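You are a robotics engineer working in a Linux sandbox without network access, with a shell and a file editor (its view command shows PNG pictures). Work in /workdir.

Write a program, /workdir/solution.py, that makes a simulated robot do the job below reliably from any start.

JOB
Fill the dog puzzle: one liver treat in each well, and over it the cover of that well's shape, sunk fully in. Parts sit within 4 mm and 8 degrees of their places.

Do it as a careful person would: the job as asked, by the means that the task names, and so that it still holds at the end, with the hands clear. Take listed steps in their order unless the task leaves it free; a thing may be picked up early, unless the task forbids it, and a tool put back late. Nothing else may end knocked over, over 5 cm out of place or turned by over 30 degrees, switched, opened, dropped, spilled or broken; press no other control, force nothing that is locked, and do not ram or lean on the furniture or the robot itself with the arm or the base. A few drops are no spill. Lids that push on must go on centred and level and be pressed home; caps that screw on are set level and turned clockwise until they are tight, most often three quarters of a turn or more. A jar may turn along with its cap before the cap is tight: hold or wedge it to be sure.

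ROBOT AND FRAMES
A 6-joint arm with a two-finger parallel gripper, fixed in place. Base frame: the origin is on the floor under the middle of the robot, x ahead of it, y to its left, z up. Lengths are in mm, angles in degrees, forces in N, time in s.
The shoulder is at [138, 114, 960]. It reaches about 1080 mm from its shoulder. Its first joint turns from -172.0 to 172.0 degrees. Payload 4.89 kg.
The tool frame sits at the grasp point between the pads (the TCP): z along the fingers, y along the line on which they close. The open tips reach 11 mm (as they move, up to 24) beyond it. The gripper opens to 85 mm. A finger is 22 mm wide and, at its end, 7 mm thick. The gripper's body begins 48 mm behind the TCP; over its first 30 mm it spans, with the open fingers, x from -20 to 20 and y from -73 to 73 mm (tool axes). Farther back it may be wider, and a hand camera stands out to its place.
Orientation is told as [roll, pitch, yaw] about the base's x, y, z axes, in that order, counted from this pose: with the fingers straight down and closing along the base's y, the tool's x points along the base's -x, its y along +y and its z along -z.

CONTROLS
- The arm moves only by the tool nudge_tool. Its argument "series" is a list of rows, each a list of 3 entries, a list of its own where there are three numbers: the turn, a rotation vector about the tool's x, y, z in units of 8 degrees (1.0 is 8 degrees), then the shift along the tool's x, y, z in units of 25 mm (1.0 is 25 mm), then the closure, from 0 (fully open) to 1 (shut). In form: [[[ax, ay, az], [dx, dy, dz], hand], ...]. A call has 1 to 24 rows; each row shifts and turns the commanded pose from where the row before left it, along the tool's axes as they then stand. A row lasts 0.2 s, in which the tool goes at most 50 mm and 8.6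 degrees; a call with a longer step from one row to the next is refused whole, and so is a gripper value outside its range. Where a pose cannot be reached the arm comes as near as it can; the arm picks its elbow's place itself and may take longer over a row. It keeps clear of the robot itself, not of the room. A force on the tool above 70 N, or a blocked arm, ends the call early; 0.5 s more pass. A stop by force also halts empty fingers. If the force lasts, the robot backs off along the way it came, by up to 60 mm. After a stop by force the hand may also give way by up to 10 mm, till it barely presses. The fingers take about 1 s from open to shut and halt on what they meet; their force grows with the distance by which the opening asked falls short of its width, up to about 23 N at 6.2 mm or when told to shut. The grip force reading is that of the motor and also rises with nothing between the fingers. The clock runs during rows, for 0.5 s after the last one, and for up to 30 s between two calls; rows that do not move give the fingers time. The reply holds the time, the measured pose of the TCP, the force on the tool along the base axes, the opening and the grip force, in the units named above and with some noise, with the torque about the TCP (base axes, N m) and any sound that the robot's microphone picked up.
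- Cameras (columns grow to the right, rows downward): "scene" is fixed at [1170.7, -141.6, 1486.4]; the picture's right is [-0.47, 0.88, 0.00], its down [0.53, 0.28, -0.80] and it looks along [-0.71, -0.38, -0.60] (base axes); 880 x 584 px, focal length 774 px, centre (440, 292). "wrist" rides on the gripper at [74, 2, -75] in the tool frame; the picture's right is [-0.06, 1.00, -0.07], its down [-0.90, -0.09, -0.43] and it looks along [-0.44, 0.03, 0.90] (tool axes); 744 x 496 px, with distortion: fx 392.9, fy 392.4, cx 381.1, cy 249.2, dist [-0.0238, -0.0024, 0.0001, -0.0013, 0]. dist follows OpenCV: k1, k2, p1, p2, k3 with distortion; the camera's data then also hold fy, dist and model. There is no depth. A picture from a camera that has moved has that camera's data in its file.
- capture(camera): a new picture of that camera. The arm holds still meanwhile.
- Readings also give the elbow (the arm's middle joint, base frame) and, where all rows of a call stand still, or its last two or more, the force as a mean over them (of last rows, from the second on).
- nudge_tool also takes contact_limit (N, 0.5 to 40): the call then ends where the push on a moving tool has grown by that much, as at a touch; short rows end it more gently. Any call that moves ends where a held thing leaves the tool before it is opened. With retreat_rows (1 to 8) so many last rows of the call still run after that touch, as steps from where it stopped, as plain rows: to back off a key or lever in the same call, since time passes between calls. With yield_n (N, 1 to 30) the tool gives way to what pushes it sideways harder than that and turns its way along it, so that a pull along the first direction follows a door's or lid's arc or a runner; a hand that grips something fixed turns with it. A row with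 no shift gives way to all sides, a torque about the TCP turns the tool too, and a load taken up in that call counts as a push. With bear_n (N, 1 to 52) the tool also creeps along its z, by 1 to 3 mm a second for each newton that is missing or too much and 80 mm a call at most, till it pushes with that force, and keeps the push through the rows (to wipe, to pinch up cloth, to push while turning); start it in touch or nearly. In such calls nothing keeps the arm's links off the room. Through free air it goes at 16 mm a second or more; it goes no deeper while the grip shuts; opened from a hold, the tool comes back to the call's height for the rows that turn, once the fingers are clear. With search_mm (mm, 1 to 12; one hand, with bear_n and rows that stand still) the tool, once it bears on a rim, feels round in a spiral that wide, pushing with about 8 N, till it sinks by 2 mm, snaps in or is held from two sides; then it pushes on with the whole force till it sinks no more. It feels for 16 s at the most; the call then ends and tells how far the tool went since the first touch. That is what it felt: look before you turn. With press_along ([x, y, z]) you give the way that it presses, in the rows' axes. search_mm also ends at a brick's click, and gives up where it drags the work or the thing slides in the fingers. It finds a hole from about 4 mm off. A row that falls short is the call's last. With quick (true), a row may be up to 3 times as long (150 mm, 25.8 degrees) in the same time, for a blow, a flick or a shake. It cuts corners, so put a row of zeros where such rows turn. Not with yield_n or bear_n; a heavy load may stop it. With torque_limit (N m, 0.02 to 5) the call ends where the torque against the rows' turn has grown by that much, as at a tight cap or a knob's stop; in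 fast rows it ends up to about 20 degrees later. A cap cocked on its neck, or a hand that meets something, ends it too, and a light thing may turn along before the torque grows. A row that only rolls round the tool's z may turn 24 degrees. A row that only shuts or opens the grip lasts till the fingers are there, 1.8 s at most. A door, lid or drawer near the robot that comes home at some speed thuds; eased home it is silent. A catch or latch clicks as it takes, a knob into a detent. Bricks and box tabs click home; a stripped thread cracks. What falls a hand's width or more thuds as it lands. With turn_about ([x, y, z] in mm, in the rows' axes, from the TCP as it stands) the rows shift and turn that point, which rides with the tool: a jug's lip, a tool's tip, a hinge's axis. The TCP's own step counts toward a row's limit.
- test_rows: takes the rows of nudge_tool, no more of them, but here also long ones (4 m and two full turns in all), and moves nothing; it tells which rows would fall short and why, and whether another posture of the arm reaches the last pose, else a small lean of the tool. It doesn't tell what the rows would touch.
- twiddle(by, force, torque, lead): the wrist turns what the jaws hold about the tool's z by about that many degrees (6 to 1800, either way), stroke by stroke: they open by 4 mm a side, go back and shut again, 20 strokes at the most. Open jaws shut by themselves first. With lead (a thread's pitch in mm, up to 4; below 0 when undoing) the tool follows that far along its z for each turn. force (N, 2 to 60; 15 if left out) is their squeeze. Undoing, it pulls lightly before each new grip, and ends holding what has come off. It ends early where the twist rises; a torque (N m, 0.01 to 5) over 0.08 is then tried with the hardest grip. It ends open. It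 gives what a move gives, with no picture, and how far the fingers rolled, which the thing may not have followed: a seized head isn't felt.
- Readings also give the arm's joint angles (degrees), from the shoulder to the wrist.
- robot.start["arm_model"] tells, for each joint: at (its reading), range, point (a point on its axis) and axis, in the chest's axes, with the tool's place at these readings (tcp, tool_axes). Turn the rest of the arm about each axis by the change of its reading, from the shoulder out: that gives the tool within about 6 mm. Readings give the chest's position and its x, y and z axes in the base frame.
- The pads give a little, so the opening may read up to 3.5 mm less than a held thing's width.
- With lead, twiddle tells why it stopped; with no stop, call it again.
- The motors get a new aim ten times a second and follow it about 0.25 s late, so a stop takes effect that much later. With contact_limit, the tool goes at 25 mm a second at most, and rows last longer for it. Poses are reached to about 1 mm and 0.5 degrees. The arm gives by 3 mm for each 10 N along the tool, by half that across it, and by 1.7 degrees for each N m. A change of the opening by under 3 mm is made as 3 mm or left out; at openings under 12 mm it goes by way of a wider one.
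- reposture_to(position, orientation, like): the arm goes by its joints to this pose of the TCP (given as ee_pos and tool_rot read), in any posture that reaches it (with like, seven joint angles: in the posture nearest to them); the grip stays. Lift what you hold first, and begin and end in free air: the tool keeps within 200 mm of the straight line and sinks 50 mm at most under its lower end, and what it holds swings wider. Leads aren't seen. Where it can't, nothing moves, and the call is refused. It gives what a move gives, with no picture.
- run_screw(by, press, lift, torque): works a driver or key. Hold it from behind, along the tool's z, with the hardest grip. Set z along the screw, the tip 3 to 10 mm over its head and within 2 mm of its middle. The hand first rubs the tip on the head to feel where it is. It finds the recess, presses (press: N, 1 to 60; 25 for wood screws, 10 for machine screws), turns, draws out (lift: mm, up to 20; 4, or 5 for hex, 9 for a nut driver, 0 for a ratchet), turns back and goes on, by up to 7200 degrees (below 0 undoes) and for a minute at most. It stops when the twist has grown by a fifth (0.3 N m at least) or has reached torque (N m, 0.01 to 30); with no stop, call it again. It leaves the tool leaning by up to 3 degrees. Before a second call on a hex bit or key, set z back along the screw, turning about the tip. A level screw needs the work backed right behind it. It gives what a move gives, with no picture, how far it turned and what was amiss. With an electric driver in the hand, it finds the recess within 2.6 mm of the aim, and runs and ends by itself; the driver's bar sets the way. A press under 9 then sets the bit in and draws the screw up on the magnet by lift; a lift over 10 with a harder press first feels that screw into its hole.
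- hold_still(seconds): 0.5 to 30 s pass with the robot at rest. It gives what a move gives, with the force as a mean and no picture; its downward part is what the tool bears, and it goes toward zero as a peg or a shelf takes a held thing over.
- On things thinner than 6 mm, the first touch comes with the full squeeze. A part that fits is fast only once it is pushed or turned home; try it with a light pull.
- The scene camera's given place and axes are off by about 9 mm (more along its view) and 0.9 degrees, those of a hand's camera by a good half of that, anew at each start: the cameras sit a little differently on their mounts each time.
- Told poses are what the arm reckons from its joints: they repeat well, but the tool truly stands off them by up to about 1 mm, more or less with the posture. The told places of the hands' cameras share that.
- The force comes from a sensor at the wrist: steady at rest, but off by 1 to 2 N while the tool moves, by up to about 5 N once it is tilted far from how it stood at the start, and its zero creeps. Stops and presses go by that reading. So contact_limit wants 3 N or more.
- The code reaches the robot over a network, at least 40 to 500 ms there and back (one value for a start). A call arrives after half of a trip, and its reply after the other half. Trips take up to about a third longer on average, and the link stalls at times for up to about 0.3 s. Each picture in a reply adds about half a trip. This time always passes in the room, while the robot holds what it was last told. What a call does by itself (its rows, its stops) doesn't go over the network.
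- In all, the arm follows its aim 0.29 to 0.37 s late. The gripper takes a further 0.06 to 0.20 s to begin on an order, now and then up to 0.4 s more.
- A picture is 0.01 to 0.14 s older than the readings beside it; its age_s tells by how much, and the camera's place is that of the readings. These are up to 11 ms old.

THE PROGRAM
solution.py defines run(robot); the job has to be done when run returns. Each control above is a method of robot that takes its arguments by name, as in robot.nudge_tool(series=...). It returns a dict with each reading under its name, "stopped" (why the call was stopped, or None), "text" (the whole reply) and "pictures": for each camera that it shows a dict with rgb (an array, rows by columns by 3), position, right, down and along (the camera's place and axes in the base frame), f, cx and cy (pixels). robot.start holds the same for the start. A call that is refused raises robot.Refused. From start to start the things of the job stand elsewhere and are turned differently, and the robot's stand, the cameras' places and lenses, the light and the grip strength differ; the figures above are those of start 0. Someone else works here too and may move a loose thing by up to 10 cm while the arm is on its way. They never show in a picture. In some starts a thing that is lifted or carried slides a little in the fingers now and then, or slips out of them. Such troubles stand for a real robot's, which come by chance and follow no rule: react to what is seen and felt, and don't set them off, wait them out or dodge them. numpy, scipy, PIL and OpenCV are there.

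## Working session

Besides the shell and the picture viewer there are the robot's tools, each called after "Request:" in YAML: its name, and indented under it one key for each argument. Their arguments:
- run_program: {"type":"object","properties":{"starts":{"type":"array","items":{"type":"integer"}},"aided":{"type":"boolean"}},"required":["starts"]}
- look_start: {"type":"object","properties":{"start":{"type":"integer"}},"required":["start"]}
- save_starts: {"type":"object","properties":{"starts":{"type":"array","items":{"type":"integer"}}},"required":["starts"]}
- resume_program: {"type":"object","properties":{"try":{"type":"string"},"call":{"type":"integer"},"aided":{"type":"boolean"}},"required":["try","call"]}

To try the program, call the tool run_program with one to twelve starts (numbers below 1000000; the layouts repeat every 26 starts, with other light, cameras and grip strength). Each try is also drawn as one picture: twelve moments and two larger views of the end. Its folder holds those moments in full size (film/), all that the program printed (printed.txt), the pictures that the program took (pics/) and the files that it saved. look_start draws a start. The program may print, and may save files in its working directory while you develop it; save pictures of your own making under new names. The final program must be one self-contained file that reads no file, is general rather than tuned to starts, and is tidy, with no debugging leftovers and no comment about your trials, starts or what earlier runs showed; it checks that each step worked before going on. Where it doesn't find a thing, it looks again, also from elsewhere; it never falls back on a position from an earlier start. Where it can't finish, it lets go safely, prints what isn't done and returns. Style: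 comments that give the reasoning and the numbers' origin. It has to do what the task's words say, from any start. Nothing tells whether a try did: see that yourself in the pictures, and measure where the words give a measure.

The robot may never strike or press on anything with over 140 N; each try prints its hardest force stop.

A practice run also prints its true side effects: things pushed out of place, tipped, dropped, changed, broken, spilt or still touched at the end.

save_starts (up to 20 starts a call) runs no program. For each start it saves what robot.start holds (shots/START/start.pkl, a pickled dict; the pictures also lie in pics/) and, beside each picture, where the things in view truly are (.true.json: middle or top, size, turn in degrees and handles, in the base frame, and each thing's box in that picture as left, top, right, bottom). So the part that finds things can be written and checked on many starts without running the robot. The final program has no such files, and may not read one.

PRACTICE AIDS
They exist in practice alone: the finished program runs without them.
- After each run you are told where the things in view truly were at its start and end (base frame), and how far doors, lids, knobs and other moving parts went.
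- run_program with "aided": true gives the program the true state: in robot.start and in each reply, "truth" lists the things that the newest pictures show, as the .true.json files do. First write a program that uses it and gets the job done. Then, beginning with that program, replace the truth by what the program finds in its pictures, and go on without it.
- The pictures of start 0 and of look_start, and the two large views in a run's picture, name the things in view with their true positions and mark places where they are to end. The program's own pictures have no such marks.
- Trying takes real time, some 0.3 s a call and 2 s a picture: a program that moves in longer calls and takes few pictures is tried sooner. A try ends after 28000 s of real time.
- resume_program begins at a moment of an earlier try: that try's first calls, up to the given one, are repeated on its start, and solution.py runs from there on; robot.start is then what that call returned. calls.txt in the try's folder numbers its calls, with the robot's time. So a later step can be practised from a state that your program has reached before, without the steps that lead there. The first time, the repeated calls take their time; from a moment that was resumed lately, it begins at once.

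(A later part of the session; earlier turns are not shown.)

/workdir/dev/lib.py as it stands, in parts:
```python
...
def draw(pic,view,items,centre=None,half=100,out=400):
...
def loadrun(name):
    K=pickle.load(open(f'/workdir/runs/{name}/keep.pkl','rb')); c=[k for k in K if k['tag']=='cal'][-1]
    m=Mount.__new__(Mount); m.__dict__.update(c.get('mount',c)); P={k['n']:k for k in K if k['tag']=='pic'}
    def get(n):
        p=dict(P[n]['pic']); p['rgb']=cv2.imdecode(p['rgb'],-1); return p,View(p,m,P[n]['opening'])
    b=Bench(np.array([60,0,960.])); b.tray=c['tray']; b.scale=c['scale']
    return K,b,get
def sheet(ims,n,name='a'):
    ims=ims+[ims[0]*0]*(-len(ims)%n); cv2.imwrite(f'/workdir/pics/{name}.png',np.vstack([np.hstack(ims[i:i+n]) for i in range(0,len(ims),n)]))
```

Request:
run_program:
  starts: [1,3,5,6]
  aided: true

```text
start 1: the program ran to its end; ended at 1095 s after 436 calls; force stops 0; side effects: none; picture: runs/010_start1/film.png
truly, at the start (base frame, mm): dog puzzle middle [665.0, -590.0, 789.0], turned -171.0 degrees; liver treat middle [836.0, -470.0, 781.0], turned 139.0 degrees; liver treat middle [578.0, -430.0, 769.0], turned -175.0 degrees; liver treat middle [647.0, -480.0, 781.0], turned -179.0 degrees; liver treat middle [402.0, -644.0, 781.0], turned 124.0 degrees; liver treat middle [554.0, -456.0, 781.0], turned 16.0 degrees; liver treat middle [697.0, -422.0, 769.0], turned -9.0 degrees; bone cover middle [401.0, -418.0, 776.0], turned -44.0 degrees; heart cover middle [922.0, -429.0, 776.0], turned 110.0 degrees; house cover middle [462.0, -739.0, 782.0], turned -179.0 degrees; square cover middle [432.0, -557.0, 788.0], turned 116.0 degrees; round cover middle [878.0, -683.0, 788.0], turned -88.0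 degrees; hexagon cover middle [763.0, -393.0, 776.0], turned -56.0 degrees
truly, at the end (base frame, mm): dog puzzle middle [664.0, -586.0, 789.0], turned -173.0 degrees; bone cover middle [742.0, -614.0, 813.0], turned 6.0 degrees; heart cover middle [669.0, -620.0, 813.0], turned -174.0 degrees; house cover middle [594.0, -635.0, 813.0], turned -173.0 degrees; square cover middle [734.0, -541.0, 813.0], turned -83.0 degrees; round cover middle [660.0, -550.0, 813.0], turned -95.0 degrees; hexagon cover middle [585.0, -559.0, 813.0], turned -53.0 degrees
truly, parts that move: wire bail turns from 0 (shut) to 115 (open) degrees: 0 at the start, 0 to 0 on the way, 0 at the end
Not done: the treat of the house well.
Not done: the treat of the hexagon well.
Not done: the cover of the house well.

start 3: the program ran to its end; ended at 637 s after 277 calls; force stops 0; side effects: none; picture: runs/010_start3/film.png
truly, at the start (base frame, mm): dog puzzle middle [594.0, -575.0, 788.0], turned -160.0 degrees; liver treat middle [796.0, -467.0, 779.0], turned 153.0 degrees; liver treat middle [525.0, -416.0, 767.0], turned 71.0 degrees; liver treat middle [484.0, -485.0, 779.0], turned -164.0 degrees; liver treat middle [560.0, -462.0, 779.0], turned -111.0 degrees; liver treat middle [613.0, -397.0, 767.0], turned 129.0 degrees; liver treat middle [418.0, -434.0, 767.0], turned -6.0 degrees; bone cover middle [288.0, -494.0, 782.0], turned -99.0 degrees; heart cover middle [715.0, -331.0, 774.0], turned -88.0 degrees; house cover middle [381.0, -669.0, 786.0], turned -112.0 degrees; square cover middle [384.0, -561.0, 786.0], turned -55.0 degrees; round cover middle [824.0, -604.0, 786.0], turned 122.0 degrees; hexagon cover middle [758.0, -425.0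, 786.0], turned -79.0 degrees; orange half middle [223.0, -664.0, 785.0], turned -67.0 degrees; orange half middle [163.0, -689.0, 785.0], turned -67.0 degrees; fruit plate middle [200.0, -694.0, 769.0], turned -67.0 degrees
truly, at the end (base frame, mm): dog puzzle middle [594.0, -575.0, 788.0], turned -160.0 degrees; liver treat middle [414.0, -495.0, 779.0], turned 128.0 degrees; bone cover middle [678.0, -585.0, 812.0], turned 20.0 degrees; heart cover middle [607.0, -608.0, 812.0], turned -160.0 degrees; house cover middle [537.0, -638.0, 812.0], turned -160.0 degrees; square cover middle [430.0, -611.0, 786.0], turned -47.0 degrees; round cover middle [583.0, -541.0, 812.0], turned 116.0 degrees; hexagon cover middle [511.0, -565.0, 812.0], turned -101.0 degrees; orange half middle [223.0, -664.0, 785.0], turned -67.0 degrees; orange half middle [163.0, -689.0, 785.0], turned -67.0 degrees; fruit plate middle [200.0, -694.0, 769.0], turned -67.0 degrees; orange half middle [215.0, -729.0, 785.0], turned -67.0 degrees
truly, parts that move: wire bail turns from 0 (shut) to 115 (open) degrees: 0 at the start, 0 to 0 on the way, 0 at the end
Not done: the treat of the square well.
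Not done: the cover of the square well.

start 5: the program ran to its end; ended at 552 s after 307 calls; force stops 0; side effects: none; picture: runs/010_start5/film.png
truly, at the start (base frame, mm): dog puzzle middle [328.0, -823.0, 786.0], turned 167.0 degrees; liver treat middle [462.0, -691.0, 766.0], turned 101.0 degrees; liver treat middle [346.0, -671.0, 766.0], turned 7.0 degrees; liver treat middle [387.0, -722.0, 778.0], turned -111.0 degrees; liver treat middle [234.0, -686.0, 778.0], turned 134.0 degrees; liver treat middle [205.0, -741.0, 778.0], turned -138.0 degrees; liver treat middle [256.0, -635.0, 766.0], turned -59.0 degrees; bone cover middle [137.0, -661.0, 785.0], turned -21.0 degrees; heart cover middle [88.0, -750.0, 785.0], turned -102.0 degrees; house cover middle [75.0, -898.0, 780.0], turned -53.0 degrees; square cover middle [527.0, -940.0, 785.0], turned -28.0 degrees; round cover middle [566.0, -787.0, 785.0], turned 71.0 degrees; hexagon cover middle [594.0, -697.0, 772.0], turned 91.0 degrees; orange half middle [-59.0, -712.0, 784.0], turned -147.0 degrees; fruit plate middle [-56.0, -750.0, 768.0], turned -147.0 degrees; orange half middle [-23.0, -767.0, 784.0], turned -146.0 degrees
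truly, at the end (base frame, mm): dog puzzle middle [328.0, -823.0, 786.0], turned 167.0 degrees; bone cover middle [388.0, -873.0, 808.0], turned -13.0 degrees; heart cover middle [321.0, -855.0, 808.0], turned 167.0 degrees; house cover middle [250.0, -844.0, 808.0], turned 167.0 degrees; square cover middle [405.0, -805.0, 808.0], turned -13.0 degrees; round cover middle [336.0, -789.0, 808.0], turned 59.0 degrees; hexagon cover middle [268.0, -773.0, 808.0], turned 107.0 degrees; orange half middle [-59.0, -712.0, 784.0], turned -147.0 degrees; fruit plate middle [-56.0, -750.0, 768.0], turned -147.0 degrees; orange half middle [-23.0, -767.0, 784.0], turned -146.0 degrees; orange half middle [-88.0, -771.0, 784.0], turned -147.0 degrees
truly, parts that move: wire bail turns from 0 (shut) to 115 (open) degrees: 0 at the start, 0 to 0 on the way, 0 at the end
Done: each well holds a treat and is closed by its cover.

start 6: the program ran to its end; ended at 1226 s after 520 calls; force stops 0; side effects: none; picture: runs/010_start6/film.png
truly, at the start (base frame, mm): dog puzzle middle [537.0, -650.0, 785.0], turned -162.0 degrees; liver treat middle [651.0, -484.0, 775.0], turned 61.0 degrees; liver treat middle [347.0, -662.0, 775.0], turned 177.0 degrees; liver treat middle [527.0, -469.0, 763.0], turned -122.0 degrees; liver treat middle [543.0, -533.0, 775.0], turned -149.0 degrees; liver treat middle [392.0, -493.0, 763.0], turned -179.0 degrees; liver treat middle [542.0, -492.0, 775.0], turned 126.0 degrees; bone cover middle [300.0, -490.0, 776.0], turned 175.0 degrees; heart cover middle [787.0, -574.0, 783.0], turned 146.0 degrees; house cover middle [323.0, -715.0, 783.0], turned 34.0 degrees; square cover middle [815.0, -657.0,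 779.0], turned 133.0 degrees; round cover middle [280.0, -655.0, 777.0], turned 161.0 degrees; hexagon cover middle [738.0, -444.0, 779.0], turned 81.0 degrees; orange half middle [160.0, -684.0, 780.0], turned -57.0 degrees; treat board middle [546.0, -617.0, 761.0], turned -172.0 degrees; fruit plate middle [143.0, -717.0, 765.0], turned -58.0 degrees
truly, at the end (base frame, mm): dog puzzle middle [535.0, -653.0, 785.0], turned -162.0 degrees; liver treat middle [548.0, -690.0, 781.0], turned 19.0 degrees; bone cover middle [625.0, -665.0, 810.0], turned -163.0 degrees; heart cover middle [848.0, -583.0, 772.0], turned 46.0 degrees; house cover middle [473.0, -719.0, 810.0], turned -162.0 degrees; square cover middle [599.0, -589.0, 810.0], turned 108.0 degrees; round cover middle [523.0, -615.0, 810.0], turned -153.0 degrees; hexagon cover middle [446.0, -641.0, 810.0], turned 20.0 degrees; orange half middle [160.0, -684.0, 780.0], turned -57.0 degrees; treat board middle [546.0, -617.0, 761.0], turned -172.0 degrees; fruit plate middle [143.0, -717.0, 765.0], turned -58.0 degrees
truly, parts that move: wire bail turns from 0 (shut) to 115 (open) degrees: 0 at the start, 0 to 0 on the way, 0 at the end; citrus press lever turns from -6 (shut) to 100 (open) degrees: 100 at the start, 100 to 100 on the way, 100 at the end
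Not done: the cover of the heart well.
```

```bash
cd /workdir; for s in 1 3 5 6; do echo "== $s"; grep -E "SETB|STOP|SEARCH|searched|refind|CRASH|END|park" runs/010_start$s/log.txt | cut -c1-190; done
```

```text
== 1
 388 c224 p74 SETBACK the round cover is not sunk in 23.70
 456 c252 p85 SEARCH chest axes: [[1.0, 0.0, 0.0001], [0.0, 1.0, -0.0001], [-0.0001, 0.0001, 1.0]]
 456 c252 p85 searched <-0.9 -2.1 1.0 y-178.6 t0.4> [2.50 -2.30 7.90]
 467 c259 p88 SETBACK the house cover is not sunk in 23.70
 591 c301 p109 SETBACK the house can't be got at 23.70
 688 c315 p116 SETBACK the house can't be got at 23.70
 787 c330 p123 SETBACK the house can't be got at 23.70
 892 c347 p129 SETBACK the well is not as it was left 16.00
 892 c347 p129 park <484.2 -656.7 811.1 y20.0 t3.0>
 979 c385 p146 SETBACK the treat can't be got at 24.40
 984 c387 p147 SETBACK the treat can't be got at 24.40
 989 c389 p148 SETBACK the treat can't be got at 24.40
 994 c391 p149 SETBACK the treat can't be got at 24.40
 999 c393 p150 SETBACK the treat can't be got at 24.40
1004 c395 p151 SETBACK the treat can't be got at 24.40
1009 c397 p152 SETBACK the treat can't be got at 24.40
1015 c399 p153 SETBACK the treat can't be got at 24.40
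1020 c401 p154 SETBACK the treat can't be got at 24.40
1025 c403 p155 SETBACK the treat can't be got at 24.40
1030 c405 p156 SETBACK the treat can't be got at 24.40
1035 c407 p157 SETBACK the treat can't be got at 24.40
1040 c409 p158 SETBACK the treat can't be got at 24.40
1045 c411 p159 SETBACK the treat can't be got at 24.40
1081 c431 p166 SETBACK the house cover is not sunk in 23.70
1095 c436 p168 END 1374.34 444.02
== 3
  99 c37 p16 SETBACK the treat doesn't show in the fingers 18.00
  99 c37 p16 park <423.2 -490.0 804.7 y100.0 t0.0>
 256 c116 p40 SETBACK the treat is not in its pit 20.70
 376 c171 p61 SETBACK the treat doesn't show in the fingers 17.70
 376 c171 p61 park <413.6 -490.1 804.1 y100.0 t0.0>
 390 c177 p62 SETBACK the treat can't be got at 26.40
 397 c179 p63 SETBACK the treat can't be got at 26.40
 408 c181 p64 SETBACK the treat is not where it was 26.40
 413 c183 p65 SETBACK the treat is not where it was 26.40
 419 c185 p66 SETBACK the treat can't be got at 26.40
 426 c187 p67 SETBACK the treat can't be got at 26.40
 433 c189 p68 SETBACK the treat can't be got at 26.40
 617 c269 p92 STOP stopped in row 4: it sank and bears again, or is held from two sides; the commanded pose is now the measured one [580.70 -539.40 839.10] 15.60
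 617 c269 p92 SEARCH stopped in row 4: it sank and bears again, or is held from two sides; the commanded pose is now the measured one
 617 c269 p92 searched <-0.3 0.9 0.1 y164.6 t0.3> [0.20 0.50 1.90]
 637 c277 p95 END 702.13 78.59
== 5
  95 c47 p19 SETBACK the treat is not in its pit 20.10
 299 c175 p63 SETBACK the well can't be reached with this grip 14.80
 299 c175 p63 park <118.9 -821.0 814.7 y60.0 t30.0>
 365 c212 p73 SETBACK the heart cover is not sunk in 23.20
 511 c290 p99 SETBACK the square cover is not sunk in 23.20
 552 c307 p107 END 602.73 85.83
== 6
 230 c112 p45 SETBACK the treat is not in its pit 22.40
 436 c220 p85 SETBACK the well can't be reached with this grip 16.70
 436 c220 p85 park <357.3 -707.6 808.6 y80.0 t18.0>
 499 c250 p92 STOP stopped in row 5: the held thing left the tool; the commanded pose is now the measured one [784.70 -574.10 883.50] 0.00
 499 c250 p92 SETBACK a move was cut short (stopped in row 5: the held thing left the tool; the commanded pose is now the measured one) 0.00
 560 c280 p106 SETBACK no heart was found 0.00
 640 c308 p120 SETBACK no heart was found 0.00
 724 c336 p134 SETBACK no heart was found 0.00
 802 c364 p148 SETBACK no heart was found 0.00
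 885 c392 p162 SETBACK no heart was found 0.00
 966 c420 p176 SETBACK no heart was found 0.00
1049 c448 p190 SETBACK no heart was found 0.00
1212 c512 p209 SEARCH chest axes: [[1.0, 0.0, 0.0002], [0.0, 1.0, 0.0001], [-0.0002, -0.0001, 1.0]]
1212 c512 p209 searched <4.1 -2.0 -0.2 y-179.6 t1.3> [-0.40 -8.60 8.10]
1226 c520 p212 END 1491.87 378.85
```

```bash
cd /workdir && for s in 1 3 5 6; do echo "== $s"; grep -E "result|sink" runs/010_start$s/log.txt | cut -d' ' -f3- | head -19| cut -c1-120; done; grep -E "p(16|40|61|62|63|64) " runs/010_start3/log.txt | cut -c1-200
```

```text
== 1
93 c46 p19 result 0.73 <-1.7 -1.0 -0.3 y-0.2 t0.0> TRUE [1.80 0.80 -0.80] dy0 t0
c65 p25 result 0.74 <0.2 -1.3 -0.2 y-6.6 t0.0> TRUE [0.00 1.40 -0.90] dy-8 t0
c84 p31 result 0.60 <0.4 0.7 -0.1 y7.6 t0.0> TRUE [-0.00 -1.30 -0.90] dy3 t0
c103 p37 result 0.61 <1.2 -0.9 0.0 y4.0 t0.0> TRUE [-1.10 0.70 -0.80] dy2 t0
c122 p43 result 0.65 <-0.3 1.0 -0.0 y13.0 t0.0> TRUE [-0.30 -1.40 -1.20] dy4 t90
c141 p49 result 0.66 <0.2 0.2 -0.2 y12.5 t0.0> TRUE [-0.20 0.20 -0.80] dy11 t90
c155 p53 sink True <0.1 -0.3 -0.0 y0.2 t0.2> [-0.70 0.40 -1.10]
c158 p54 result house 0.53 <0.4 0.6 0.1 y-0.8 t0.8> TRUE [-1.10 0.40 -0.60] dy0 t0
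c171 p58 sink True <-0.7 0.2 0.4 y0.2 t0.3> [0.70 -0.30 1.30]
c174 p59 result heart 0.63 <-0.1 0.5 1.5 y-0.4 t0.7> TRUE [1.00 -0.70 0.10] dy-1 t0
c187 p63 sink True <0.4 0.4 1.9 y-0.1 t0.2> [0.40 0.20 1.30]
c190 p64 result bone 0.68 <0.7 -0.3 0.1 y-0.1 t0.9> TRUE [-0.40 -0.30 -0.00] dy0 t0
c203 p68 sink True <-0.1 -0.5 0.5 y179.8 t0.2> [0.10 0.10 1.20]
c206 p69 result hexagon 0.68 <-0.2 -0.6 -0.2 y-0.1 t0.5> TRUE [-0.10 0.60 0.30] dy0 t0
c221 p73 sink True <0.2 0.3 -0.3 y179.8 t0.2> [1.00 -0.20 0.70]
c224 p74 result round 0.76 <0.7 -0.5 4.9 y-0.1 t1.8> TRUE [-0.40 -0.80 0.10] dy0 t0
c251 p85 sink True <0.0 0.0 10.1 y179.9 t0.1> [0.70 -0.10 0.20]
c255 p86 result square 0.68 <1.7 -0.5 0.5 y1.6 t1.3> TRUE [-2.30 0.70 0.20] dy1 t0
c259 p88 result bone 0.59 <0.4 0.1 0.3 y-0.4 t0.2> TRUE [-0.40 0.10 -0.20] dy-1 t0
== 3
c59 p22 result 0.49 <-1.8 -0.0 -0.1 y1.4 t0.0> TRUE [1.20 -0.20 -2.50] dy-2 t0
c78 p28 result 0.57 <-2.1 -0.1 0.1 y86.0 t0.0> TRUE [2.50 0.50 -2.80] dy-3 t0
c97 p34 result 0.65 <-1.0 -0.0 -0.0 y17.3 t0.0> TRUE [1.30 0.60 -2.60] dy16 t0
c116 p40 result 0.63 <1.1 -0.7 13.1 y0.3 t0.0> TRUE [-0.00 0.10 3.30] dy3 t20
c160 p58 result 0.70 <0.9 -0.1 -0.1 y80.3 t0.0> TRUE [-0.90 0.10 -2.40] dy-10 t0
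c203 p72 sink True <-0.3 0.4 1.5 y-0.0 t0.2> [1.40 0.70 -0.80]
c206 p73 result house 0.63 <0.6 0.0 0.3 y0.4 t0.3> TRUE [-0.20 0.30 -0.70] dy0 t0
c220 p77 sink True <-0.4 0.5 -0.3 y0.2 t0.3> [0.50 0.40 0.20]
c223 p78 result heart 0.73 <-0.5 -0.4 1.8 y0.8 t0.5> TRUE [0.70 -0.00 -1.00] dy0 t0
c236 p82 sink True <-0.5 0.4 0.4 y-0.1 t0.1> [1.20 0.80 0.60]
c239 p83 result bone 0.74 <0.3 0.7 0.0 y0.1 t0.2> TRUE [0.30 -0.50 -0.80] dy0 t0
c252 p87 sink True <0.3 -0.2 0.9 y179.9 t0.2> [0.90 0.60 0.60]
c255 p88 result hexagon 0.75 <-0.1 0.9 -0.5 y-0.1 t1.2> TRUE [-0.00 -0.00 -1.00] dy-1 t0
c268 p92 sink True <-0.1 0.8 7.1 y165.0 t0.1> [0.90 0.10 0.70]
c272 p93 result round 0.70 <-0.8 1.7 -0.7 y1.3 t0.3> TRUE [1.20 -1.10 -0.80] dy0 t0
c276 p95 result bone 0.62 <0.2 0.6 0.2 y0.1 t0.3> TRUE [0.70 -0.70 -0.70] dy0 t0
c276 p95 result heart 0.54 <-0.5 0.5 0.4 y0.3 t0.6> TRUE [1.00 -0.00 -0.80] dy0 t0
c276 p95 result hexagon 0.62 <0.2 0.3 0.5 y-0.2 t0.1> TRUE [0.10 0.50 -0.80] dy-1 t0
c276 p95 result house 0.56 <0.2 0.0 0.8 y0.6 t0.5> TRUE [-0.20 0.50 -0.90] dy0 t0
== 5
95 c47 p19 result 0.63 <-0.6 0.7 13.0 y3.0 t0.0> TRUE [-0.10 -0.80 0.80] dy3 t20
c90 p37 result 0.68 <-1.9 -0.3 -0.1 y-14.5 t0.0> TRUE [2.20 -0.40 -2.40] dy-14 t0
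c109 p43 result 0.70 <1.8 -0.3 -0.3 y1.8 t0.0> TRUE [-1.00 0.40 -2.10] dy1 t0
c128 p49 result 0.74 <1.2 -0.1 -0.0 y-8.7 t0.0> TRUE [-0.60 -0.40 -1.90] dy-9 t0
c147 p55 result 0.72 <-1.2 -0.4 -0.3 y87.6 t0.0> TRUE [1.70 -0.10 -2.20] dy-2 t0
c166 p61 result 0.63 <1.2 -0.1 -0.3 y7.3 t0.0> TRUE [-0.40 -0.00 -2.20] dy7 t0
c193 p67 sink True <0.5 0.8 0.5 y-0.2 t0.3> [0.50 0.30 0.40]
c196 p68 result house 0.64 <0.5 0.6 0.5 y0.5 t0.8> TRUE [-0.80 -0.50 -1.60] dy0 t0
c209 p72 sink True <-0.5 0.0 0.8 y-0.0 t0.1> [-0.10 0.50 0.40]
c212 p73 result heart 0.61 <-2.8 -1.2 4.3 y0.3 t3.5> TRUE [0.60 0.50 -1.90] dy0 t0
c237 p83 sink True <-0.2 0.6 0.2 y0.3 t0.2> [0.60 0.50 1.00]
c240 p84 result bone 0.70 <0.3 -0.3 -0.9 y0.2 t1.1> TRUE [0.30 -0.20 -1.90] dy0 t0
c254 p88 sink True <-0.2 -0.2 -0.0 y-119.7 t0.2> [0.20 0.90 0.90]
c257 p89 result hexagon 0.59 <0.1 0.5 1.6 y60.3 t0.7> TRUE [1.10 0.10 -1.60] dy0 t0
c270 p93 sink True <-0.5 0.3 -0.5 y-179.7 t0.1> [0.50 0.40 1.00]
c273 p94 result round 0.69 <-0.6 0.5 -0.6 y-1.1 t0.3> TRUE [0.10 -0.40 -1.60] dy0 t0
c287 p98 sink True <-0.1 0.0 0.6 y-90.1 t0.2> [0.60 0.60 1.20]
c290 p99 result square 0.81 <0.2 -0.0 5.8 y90.1 t2.1> TRUE [1.70 -0.10 -1.10] dy0 t0
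c306 p107 result bone 0.70 <-0.5 0.7 -0.9 y0.1 t0.4> TRUE [0.00 -0.50 -1.20] dy0 t0
== 6
c74 p33 result 0.48 <0.5 -0.1 0.2 y-1.6 t0.0> TRUE [-1.10 -0.70 -0.70] dy-2 t0
c93 p39 result 0.52 <-0.8 -1.0 -0.0 y0.5 t0.0> TRUE [-0.10 0.00 -1.00] dy0 t0
c112 p45 result 0.48 <0.2 0.6 6.9 y6.2 t0.0> TRUE [0.60 -0.60 -1.40] dy8 t0
c173 p71 result 0.58 <0.5 -1.6 0.1 y2.2 t0.0> TRUE [-1.20 0.60 -1.00] dy0 t0
c192 p77 result 0.58 <-2.0 -0.5 0.2 y2.6 t0.0> TRUE [1.30 0.10 -1.20] dy2 t0
c211 p83 result 0.57 <-1.6 1.2 -0.2 y81.0 t0.0> TRUE [1.30 -0.90 -1.00] dy-9 t0
c238 p89 sink True <-0.1 -0.0 0.2 y0.1 t0.1> [0.10 0.90 1.10]
c241 p90 result house 0.66 <-0.4 -0.5 0.6 y0.4 t0.4> TRUE [0.10 0.80 -0.90] dy0 t0
p194 sink True <-0.4 -0.5 0.3 y-179.7 t0.3> [1.10 0.00 2.40]
p195 result bone 0.64 <-0.2 -1.2 -0.2 y-0.4 t0.3> TRUE [0.60 1.50 -0.50] dy-1 t0
p199 sink True <0.0 -0.1 0.8 y-179.8 t0.1> [1.60 0.90 0.00]
p200 result hexagon 0.55 <-0.8 0.7 -0.1 y1.1 t0.7> TRUE [0.50 -1.80 -0.60] dy1 t0
p204 sink True <-0.3 -0.4 -0.5 y-165.0 t0.1> [0.70 0.00 1.30]
p205 result round 0.61 <-0.0 -0.6 -0.1 y-9.6 t0.4> TRUE [-1.00 0.00 -0.90] dy0 t0
p209 sink True <-0.5 0.7 10.3 y-180.0 t0.1> [0.40 0.60 1.00]
p210 result square 0.47 <-0.2 -0.3 0.1 y0.1 t0.3> TRUE [-0.30 0.20 -0.40] dy-0 t0
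p212 result bone 0.59 <-0.9 -0.4 -0.3 y-0.6 t0.6> TRUE [0.10 0.00 0.10] dy-1 t0
p212 result hexagon 0.56 <0.1 1.0 0.5 y1.2 t0.6> TRUE [-0.30 -0.60 -0.20] dy2 t0
p212 result house 0.54 <0.1 -0.6 -0.3 y0.3 t1.3> TRUE [0.30 0.60 -0.20] dy-0 t0
  99 c37 p16 held 0.25 [0.67 -0.00 0.57] [0.00 -0.14 -0.00] TRUE [-0.40 0.10 -0.90] dy-31 t20 20.11 18.00
  99 c37 p16 SETBACK the treat doesn't show in the fingers 18.00
  99 c37 p16 park <423.2 -490.0 804.7 y100.0 t0.0>
 256 c116 p40 track 0.93 <0.0 -0.0 -0.0 y0.0 t0.0>
 256 c116 p40 pit hexagon 1.82 TRUE [-0.00 0.10 3.30] dy3 t20
 256 c116 p40 result 0.63 <1.1 -0.7 13.1 y0.3 t0.0> TRUE [-0.00 0.10 3.30] dy3 t20
 256 c116 p40 SETBACK the treat is not in its pit 20.70
 376 c171 p61 held 0.18 [-0.07 0.00 -0.06] [0.00 0.01 -0.00] TRUE [-0.60 0.20 -1.30] dy29 t1 0.42 17.70
 376 c171 p61 SETBACK the treat doesn't show in the fingers 17.70
 376 c171 p61 park <413.6 -490.1 804.1 y100.0 t0.0>
 390 c177 p62 part treat 0.71 0.71 0.91 <413.5 -495.6 760.4 y35.5 t0.0> TRUE [0.50 0.60 10.60] dy2 t0
 390 c177 p62 SETBACK the treat can't be got at 26.40
 397 c179 p63 part treat 0.88 0.88 0.74 <511.2 -564.9 778.4 y22.2 t0.0> TRUE [-0.20 -0.10 -2.40] dy-1 t0
 397 c179 p63 SETBACK the treat can't be got at 26.40
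 408 c181 p64 part treat 0.18 0.18 0.00 <178.8 -584.9 773.1 y104.9 t0.0> TRUE [235.20 89.90 -2.10] dy23 t0
 408 c181 p64 SETBACK the treat is not where it was 26.40
```

```bash
cd /workdir/dev && cat > t_show.py <<'E'
from lib import *
ims=[]
for a in sys.argv[1:]:
    r,ns=a.split(':'); K,b,get=loadrun(r)
    for n in ns.split(','):
        p,v=get(int(n)); im=cv2.resize(draw(p,v,[]),None,fx=.66,fy=.66,interpolation=cv2.INTER_AREA); cv2.putText(im,r+' '+n,(5,15),0,.5,(0,255,255)); ims.append(im)
sheet(ims,3)
E
python3 t_show.py 010_start3:16,61,40 010_start6:92,96,97 010_start1:74,85,88
```

```text
(no output)
```

View /workdir/pics/a.png

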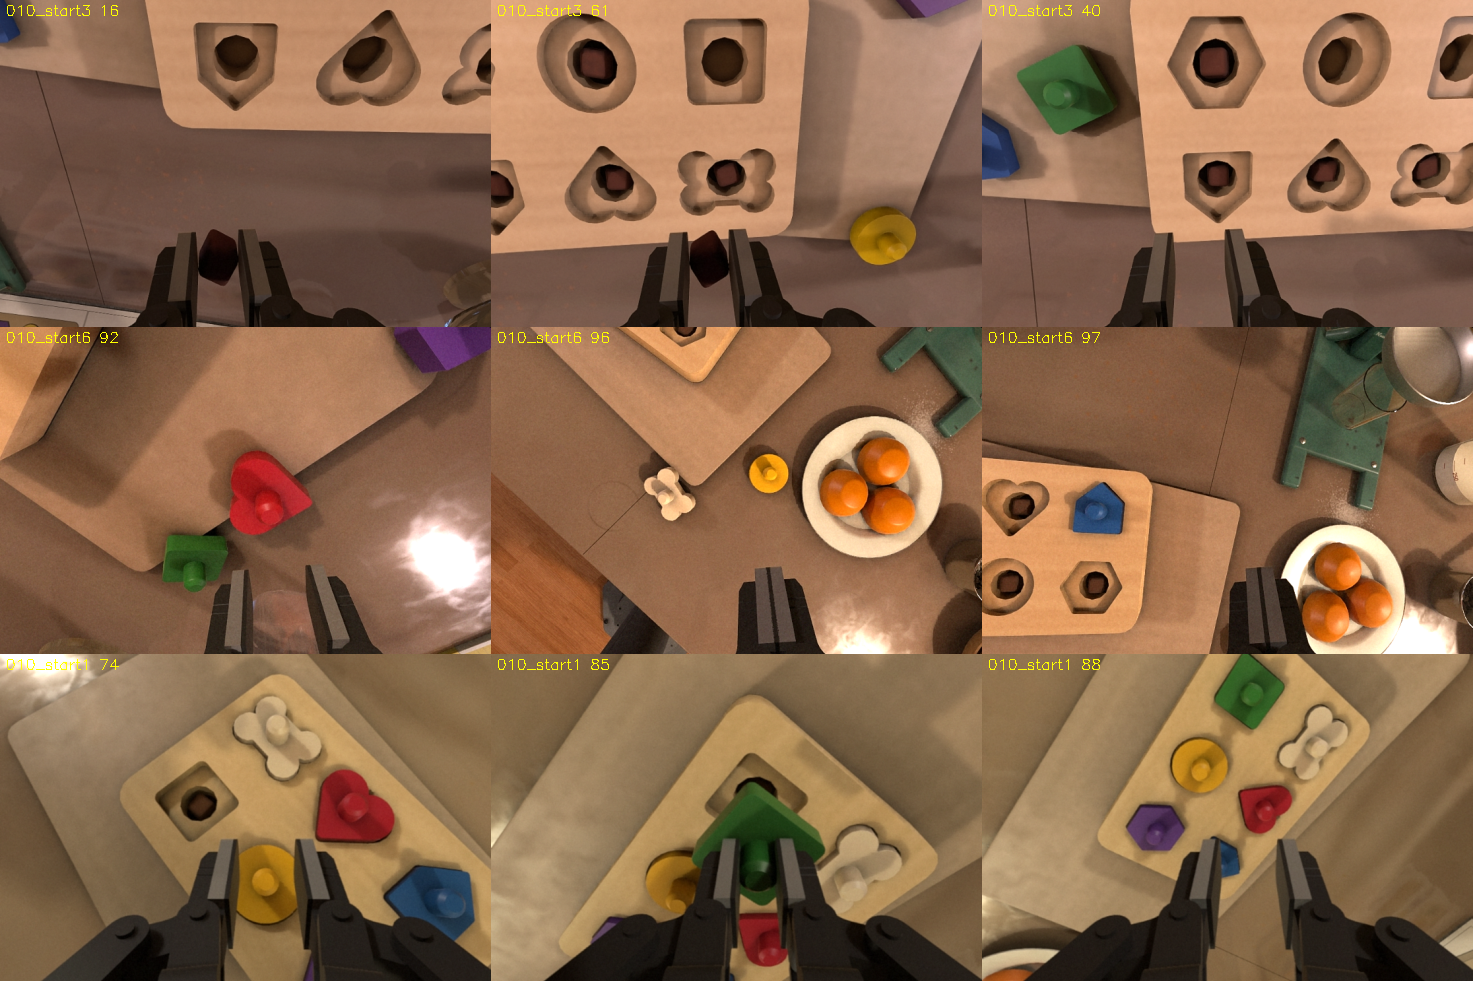

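```bash
cd /workdir && wc -l src/*.py && cat build.sh && cat src/00_head.py src/10_shapes.py
```

```text
   58 src/00_head.py
  167 src/10_shapes.py
  295 src/20_vision.py
  132 src/30_bench.py
  187 src/40_find.py
  180 src/50_arm.py
  226 src/60_plan.py
  404 src/70_job.py
   37 src/90_debug.py
 1686 total
#!/bin/sh
# build.sh dev|final
cd /workdir
if [ "$1" = final ]; then cat src/[0-8]*.py | grep -v '#D$' > solution.py; else cat src/[0-9]*.py $2 > solution.py; fi
python3 -c "exec(open('solution.py').read())" && wc -l solution.py
"""Fill the dog puzzle: a liver treat in each well, then the matching cover over it."""
from collections import Counter, namedtuple
from functools import lru_cache
from itertools import product

import cv2
import numpy as np
from scipy.spatial.transform import Rotation

UP = np.array([0.0, 0.0, 1.0])


def turn(vector):
    """Rotation matrix of a rotation vector in degrees."""
    return Rotation.from_rotvec(vector, degrees=True).as_matrix()


def turn_of(matrix):
    """Rotation vector, in degrees, of a rotation matrix."""
    return Rotation.from_matrix(matrix).as_rotvec(degrees=True)


def unit(v):
    return v / (np.linalg.norm(v, axis=-1, keepdims=True) + 1e-12)


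def angle(a, b):
    return np.degrees(np.arccos(np.clip(np.sum(unit(a) * unit(b), axis=-1), -1, 1)))


def pose(position=(0, 0, 0), rotation=np.eye(3)):
    """A pose as a 4 x 4 matrix."""
    T = np.eye(4)
    T[:3, :3], T[:3, 3] = rotation, position
    return T


def yawed(degrees):
    return pose(rotation=turn(UP * degrees))


def shifted(T, by):
    return pose(by) @ T


def inverse(T):
    return pose(-T[:3, :3].T @ T[:3, 3], T[:3, :3].T)


def apply(T, points):
    return points @ T[:3, :3].T + T[:3, 3]


def gap(A, B):
    """Distance and angle between two poses."""
    return (np.linalg.norm(A[:3, 3] - B[:3, 3]),
            np.linalg.norm(turn_of(A[:3, :3].T @ B[:3, :3])))


# ----------------------------------------------------------------------------------------------
# The toy. Its measures were taken from close-up pictures and hold for a tray of 240 x 160 mm;
# the whole set comes a few percent larger or smaller, which the program measures as its scale.
# Outlines are signed distances (negative inside), about the middle of a well's pit.
# ----------------------------------------------------------------------------------------------
TRAY_HALF = np.array([120.0, 80.0])
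TRAY_HEIGHT = 33.0
RECESS = 7.8        # depth of the shaped step on which a cover rests
PIT_FLOOR = 27.0    # depth, from the tray's top, of the pit that takes the treat
PLAY = 1.15         # between a cover and the wall of its well
PLATE = 12.0        # thickness of a cover without its knob
KNOB_TOP = 30.0
KNOB_RADIUS = 7.65
KNOB_CHAMFER = 2.65
CUBE = 15.5         # edge of a treat, as its outline shows in a picture
CUBE_ROUNDING = 2.25
GRIP = 16.0         # width of a treat, and of a knob, between the pads
BOARD = 12.0        # the board under the tray (not part of the set, so never scaled)

TREAT = "treat"
# The covers in the leaflet's order, with the middle of each well in the tray's frame.
WELLS = {"house": (75, 37), "heart": (0, 37), "bone": (-75, 37),
         "hexagon": (75, -37), "round": (0, -37), "square": (-75, -37)}
# The turn after which a shape looks the same (for the disc: the step in which turns are tried).
PERIOD = {"house": 360, "heart": 360, "bone": 180, "hexagon": 60, "round": 15, "square": 90,
          TREAT: 90}


def polygon(x, y, corners):
    corners = np.array(corners, float)
    distance, inside = np.inf, True
    for a, b in zip(corners, np.roll(corners, -1, 0)):
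        e, u, v = b - a, x - a[0], y - a[1]
        t = np.clip((u * e[0] + v * e[1]) / (e @ e), 0, 1)
        distance = np.minimum(distance, np.hypot(u - t * e[0], v - t * e[1]))
        inside = inside & (e[0] * v > e[1] * u)
    return np.where(inside, -distance, distance)


def ring(count):
    """Unit vectors evenly round the z axis."""
    a = np.arange(count) * 2 * np.pi / count
    return np.column_stack([np.cos(a), np.sin(a), 0 * a])


def rounded_box(x, y, half_x, half_y, radius):
    u, v = abs(x) - half_x + radius, abs(y) - half_y + radius
    return np.hypot(np.maximum(u, 0), np.maximum(v, 0)) + np.minimum(np.maximum(u, v), 0) - radius


def heart(x, y):
    """Each half is the hull of a lobe and the rounded tip."""
    lobe, lobe_radius, tip, tip_radius = np.array([11.9, 7.9]), 16.6, np.array([0, -23.5]), 4.8
    length, e = np.linalg.norm(tip - lobe), unit(tip - lobe)
    slope = (lobe_radius - tip_radius) / length
    x, y = abs(x) - lobe[0], y - lobe[1]
    u, v = x * e[0] + y * e[1], abs(x * e[1] - y * e[0])
    t = np.clip(u - v * slope / np.sqrt(1 - slope ** 2), 0, length)
    return np.hypot(u - t, v) - lobe_radius + slope * t


class Outline:
    """A flat shape: a table of its signed distance, and points along its rim."""

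    def __init__(self, distance, half=48.0, cell=0.25, spacing=2.0):
        self.half, self.cell = half, cell
        axis = np.arange(-half, half + cell, cell)
        self.table = distance(*np.meshgrid(axis, axis))
        contours = cv2.findContours((self.table < 0).astype(np.uint8), cv2.RETR_EXTERNAL,
                                    cv2.CHAIN_APPROX_NONE)[0]
        x, y = axis[contours[0][::round(spacing / cell), 0]].T
        self.normals = unit(np.column_stack([distance(x + 0.01, y) - distance(x - 0.01, y),
                                             distance(x, y + 0.01) - distance(x, y - 0.01), 0 * x]))
        self.points = np.column_stack([x, y, 0 * x]) - self.normals * distance(x, y)[:, None]
        self.tangents = np.cross(UP, self.normals)

    def distance(self, points):
        near = np.clip(points[..., :2], -self.half, self.half)
        i = np.rint((near + self.half) / self.cell).astype(int)
        return self.table[i[..., 1], i[..., 0]] + abs(points[..., :2] - near).max(-1)


RIM = {
    "house": Outline(lambda x, y: polygon(x, y, [(-18.5, -18.5), (18.5, -18.5), (18.5, 7.9),
                                                 (0, 25.4), (-18.5, 7.9)]) - 3.7),
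    "heart": Outline(heart),
    "bone": Outline(lambda x, y: np.minimum(np.hypot(abs(x) - 19, abs(y) - 10.5) - 12.5,
                                            rounded_box(x, y, 19, 16.7, 0))),
    "hexagon": Outline(lambda x, y: polygon(x, y, 23.3 * ring(6)[:, :2]) - 4.4),
    "round": Outline(lambda x, y: np.hypot(x, y) - 25.6),
    "square": Outline(lambda x, y: rounded_box(x, y, 22.7, 22.7, 5.6)),
}
PIT = Outline(lambda x, y: polygon(x, y, 13.6 * ring(12)[:, :2]))
TRAY = Outline(lambda x, y: rounded_box(x, y, *TRAY_HALF, 16), half=160, cell=1.0, spacing=5.0)


def toward(points, eye, height):
    """Where the lines of sight from the points to the eye pass the given height."""
    return points + (eye - points) * ((height - points[:, 2:]) / (eye[2] - points[:, 2:] + 1e-9))


def join(pieces):
    return tuple(np.concatenate(column) for column in zip(*pieces))


# The three functions below give the edges that an eye sees of a thing, as points and tangents.
# The eye and the edges are in the thing's frame. That of the tray lies in its top face; those
# of a cover and a treat lie in the middle of their undersides.
def tray_edges(eye, covered=()):
    pieces = [(TRAY.points, TRAY.tangents)]
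    for name, (x, y) in WELLS.items():
        if name not in covered:
            rim, middle = RIM[name], np.array([x, y, 0])
            pit = PIT.points - RECESS * UP
            seen = rim.distance(toward(pit, eye - middle, 0)) < -1
            pieces += [(rim.points + middle, rim.tangents), (pit[seen] + middle, PIT.tangents[seen])]
    return join(pieces)


def cover_edges(eye, name):
    rim, around = RIM[name], ring(24)
    foot = rim.points - PLAY * rim.normals
    near, far = (PLATE, 0) if eye[2] > PLATE / 2 else (0, PLATE)
    wall = rim.distance(toward(foot + far * UP, eye, near)) > 1 - PLAY
    points, tangents = join([(foot + near * UP, rim.tangents),
                             (foot[wall] + far * UP, rim.tangents[wall])])
    # The knob: the far half of its shoulder, the near half of its root, its flanks, its flat top.
    shoulder = KNOB_TOP - KNOB_CHAMFER
    back = around[around @ eye < KNOB_RADIUS + 0.15 * eye[2]]
    front = around[around @ eye > KNOB_RADIUS + 0.15 * eye[2]]
    flank = KNOB_RADIUS * unit(np.cross(UP, eye))
    slant = np.hypot(eye[0], eye[1]) / np.linalg.norm(eye)
    heights = np.linspace(PLATE + 2, shoulder - 2, int(9 * slant))[:, None] * UP
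    upright = np.broadcast_to(UP, heights.shape)
    knob, along = join([(KNOB_RADIUS * back + shoulder * UP, np.cross(UP, back)),
                        (KNOB_RADIUS * front + PLATE * UP, np.cross(UP, front)),
                        (heights + flank, upright), (heights - flank, upright)])
    if near == 0:
        seen = rim.distance(toward(knob, eye, 0)) > 0
        return join([(points, tangents), (knob[seen], along[seen])])
    seen = np.all([np.hypot(*toward(points, eye, h)[:, :2].T) > KNOB_RADIUS + 1
                   for h in (PLATE + 4, PLATE + 10, shoulder)], axis=0)
    top = (KNOB_RADIUS - KNOB_CHAMFER) * around[::2] + KNOB_TOP * UP
    return join([(points[seen], tangents[seen]), (knob, along), (top, np.cross(UP, around[::2]))])


def treat_edges(eye):
    """The silhouette of a rounded cube: each edge between a seen face and an unseen one."""
    core, middle = CUBE / 2 - CUBE_ROUNDING, CUBE / 2 * UP
    eye, pieces = eye - middle, []
    for k in range(3):
        along, u, v = np.roll(np.eye(3), k, axis=0)
        for a, b in ((u, v), (u, -v), (-u, v), (-u, -v)):
            da, db = eye @ a - CUBE / 2, eye @ b - CUBE / 2
            if da * db < 0:
                slant = np.hypot(da, db) / np.linalg.norm(eye)
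                count = round(8 * slant)
                steps = ((np.arange(count) + 0.5) / max(count, 1) * 2 - 1)[:, None] * core
                line = middle + core * (a + b) + CUBE_ROUNDING * unit(a * abs(db) + b * abs(da))
                pieces.append((line + steps * along, np.tile(along, (count, 1))))
    return join(pieces)


def edges_of(kind):
    return treat_edges if kind == TREAT else lambda eye: cover_edges(eye, kind)
```

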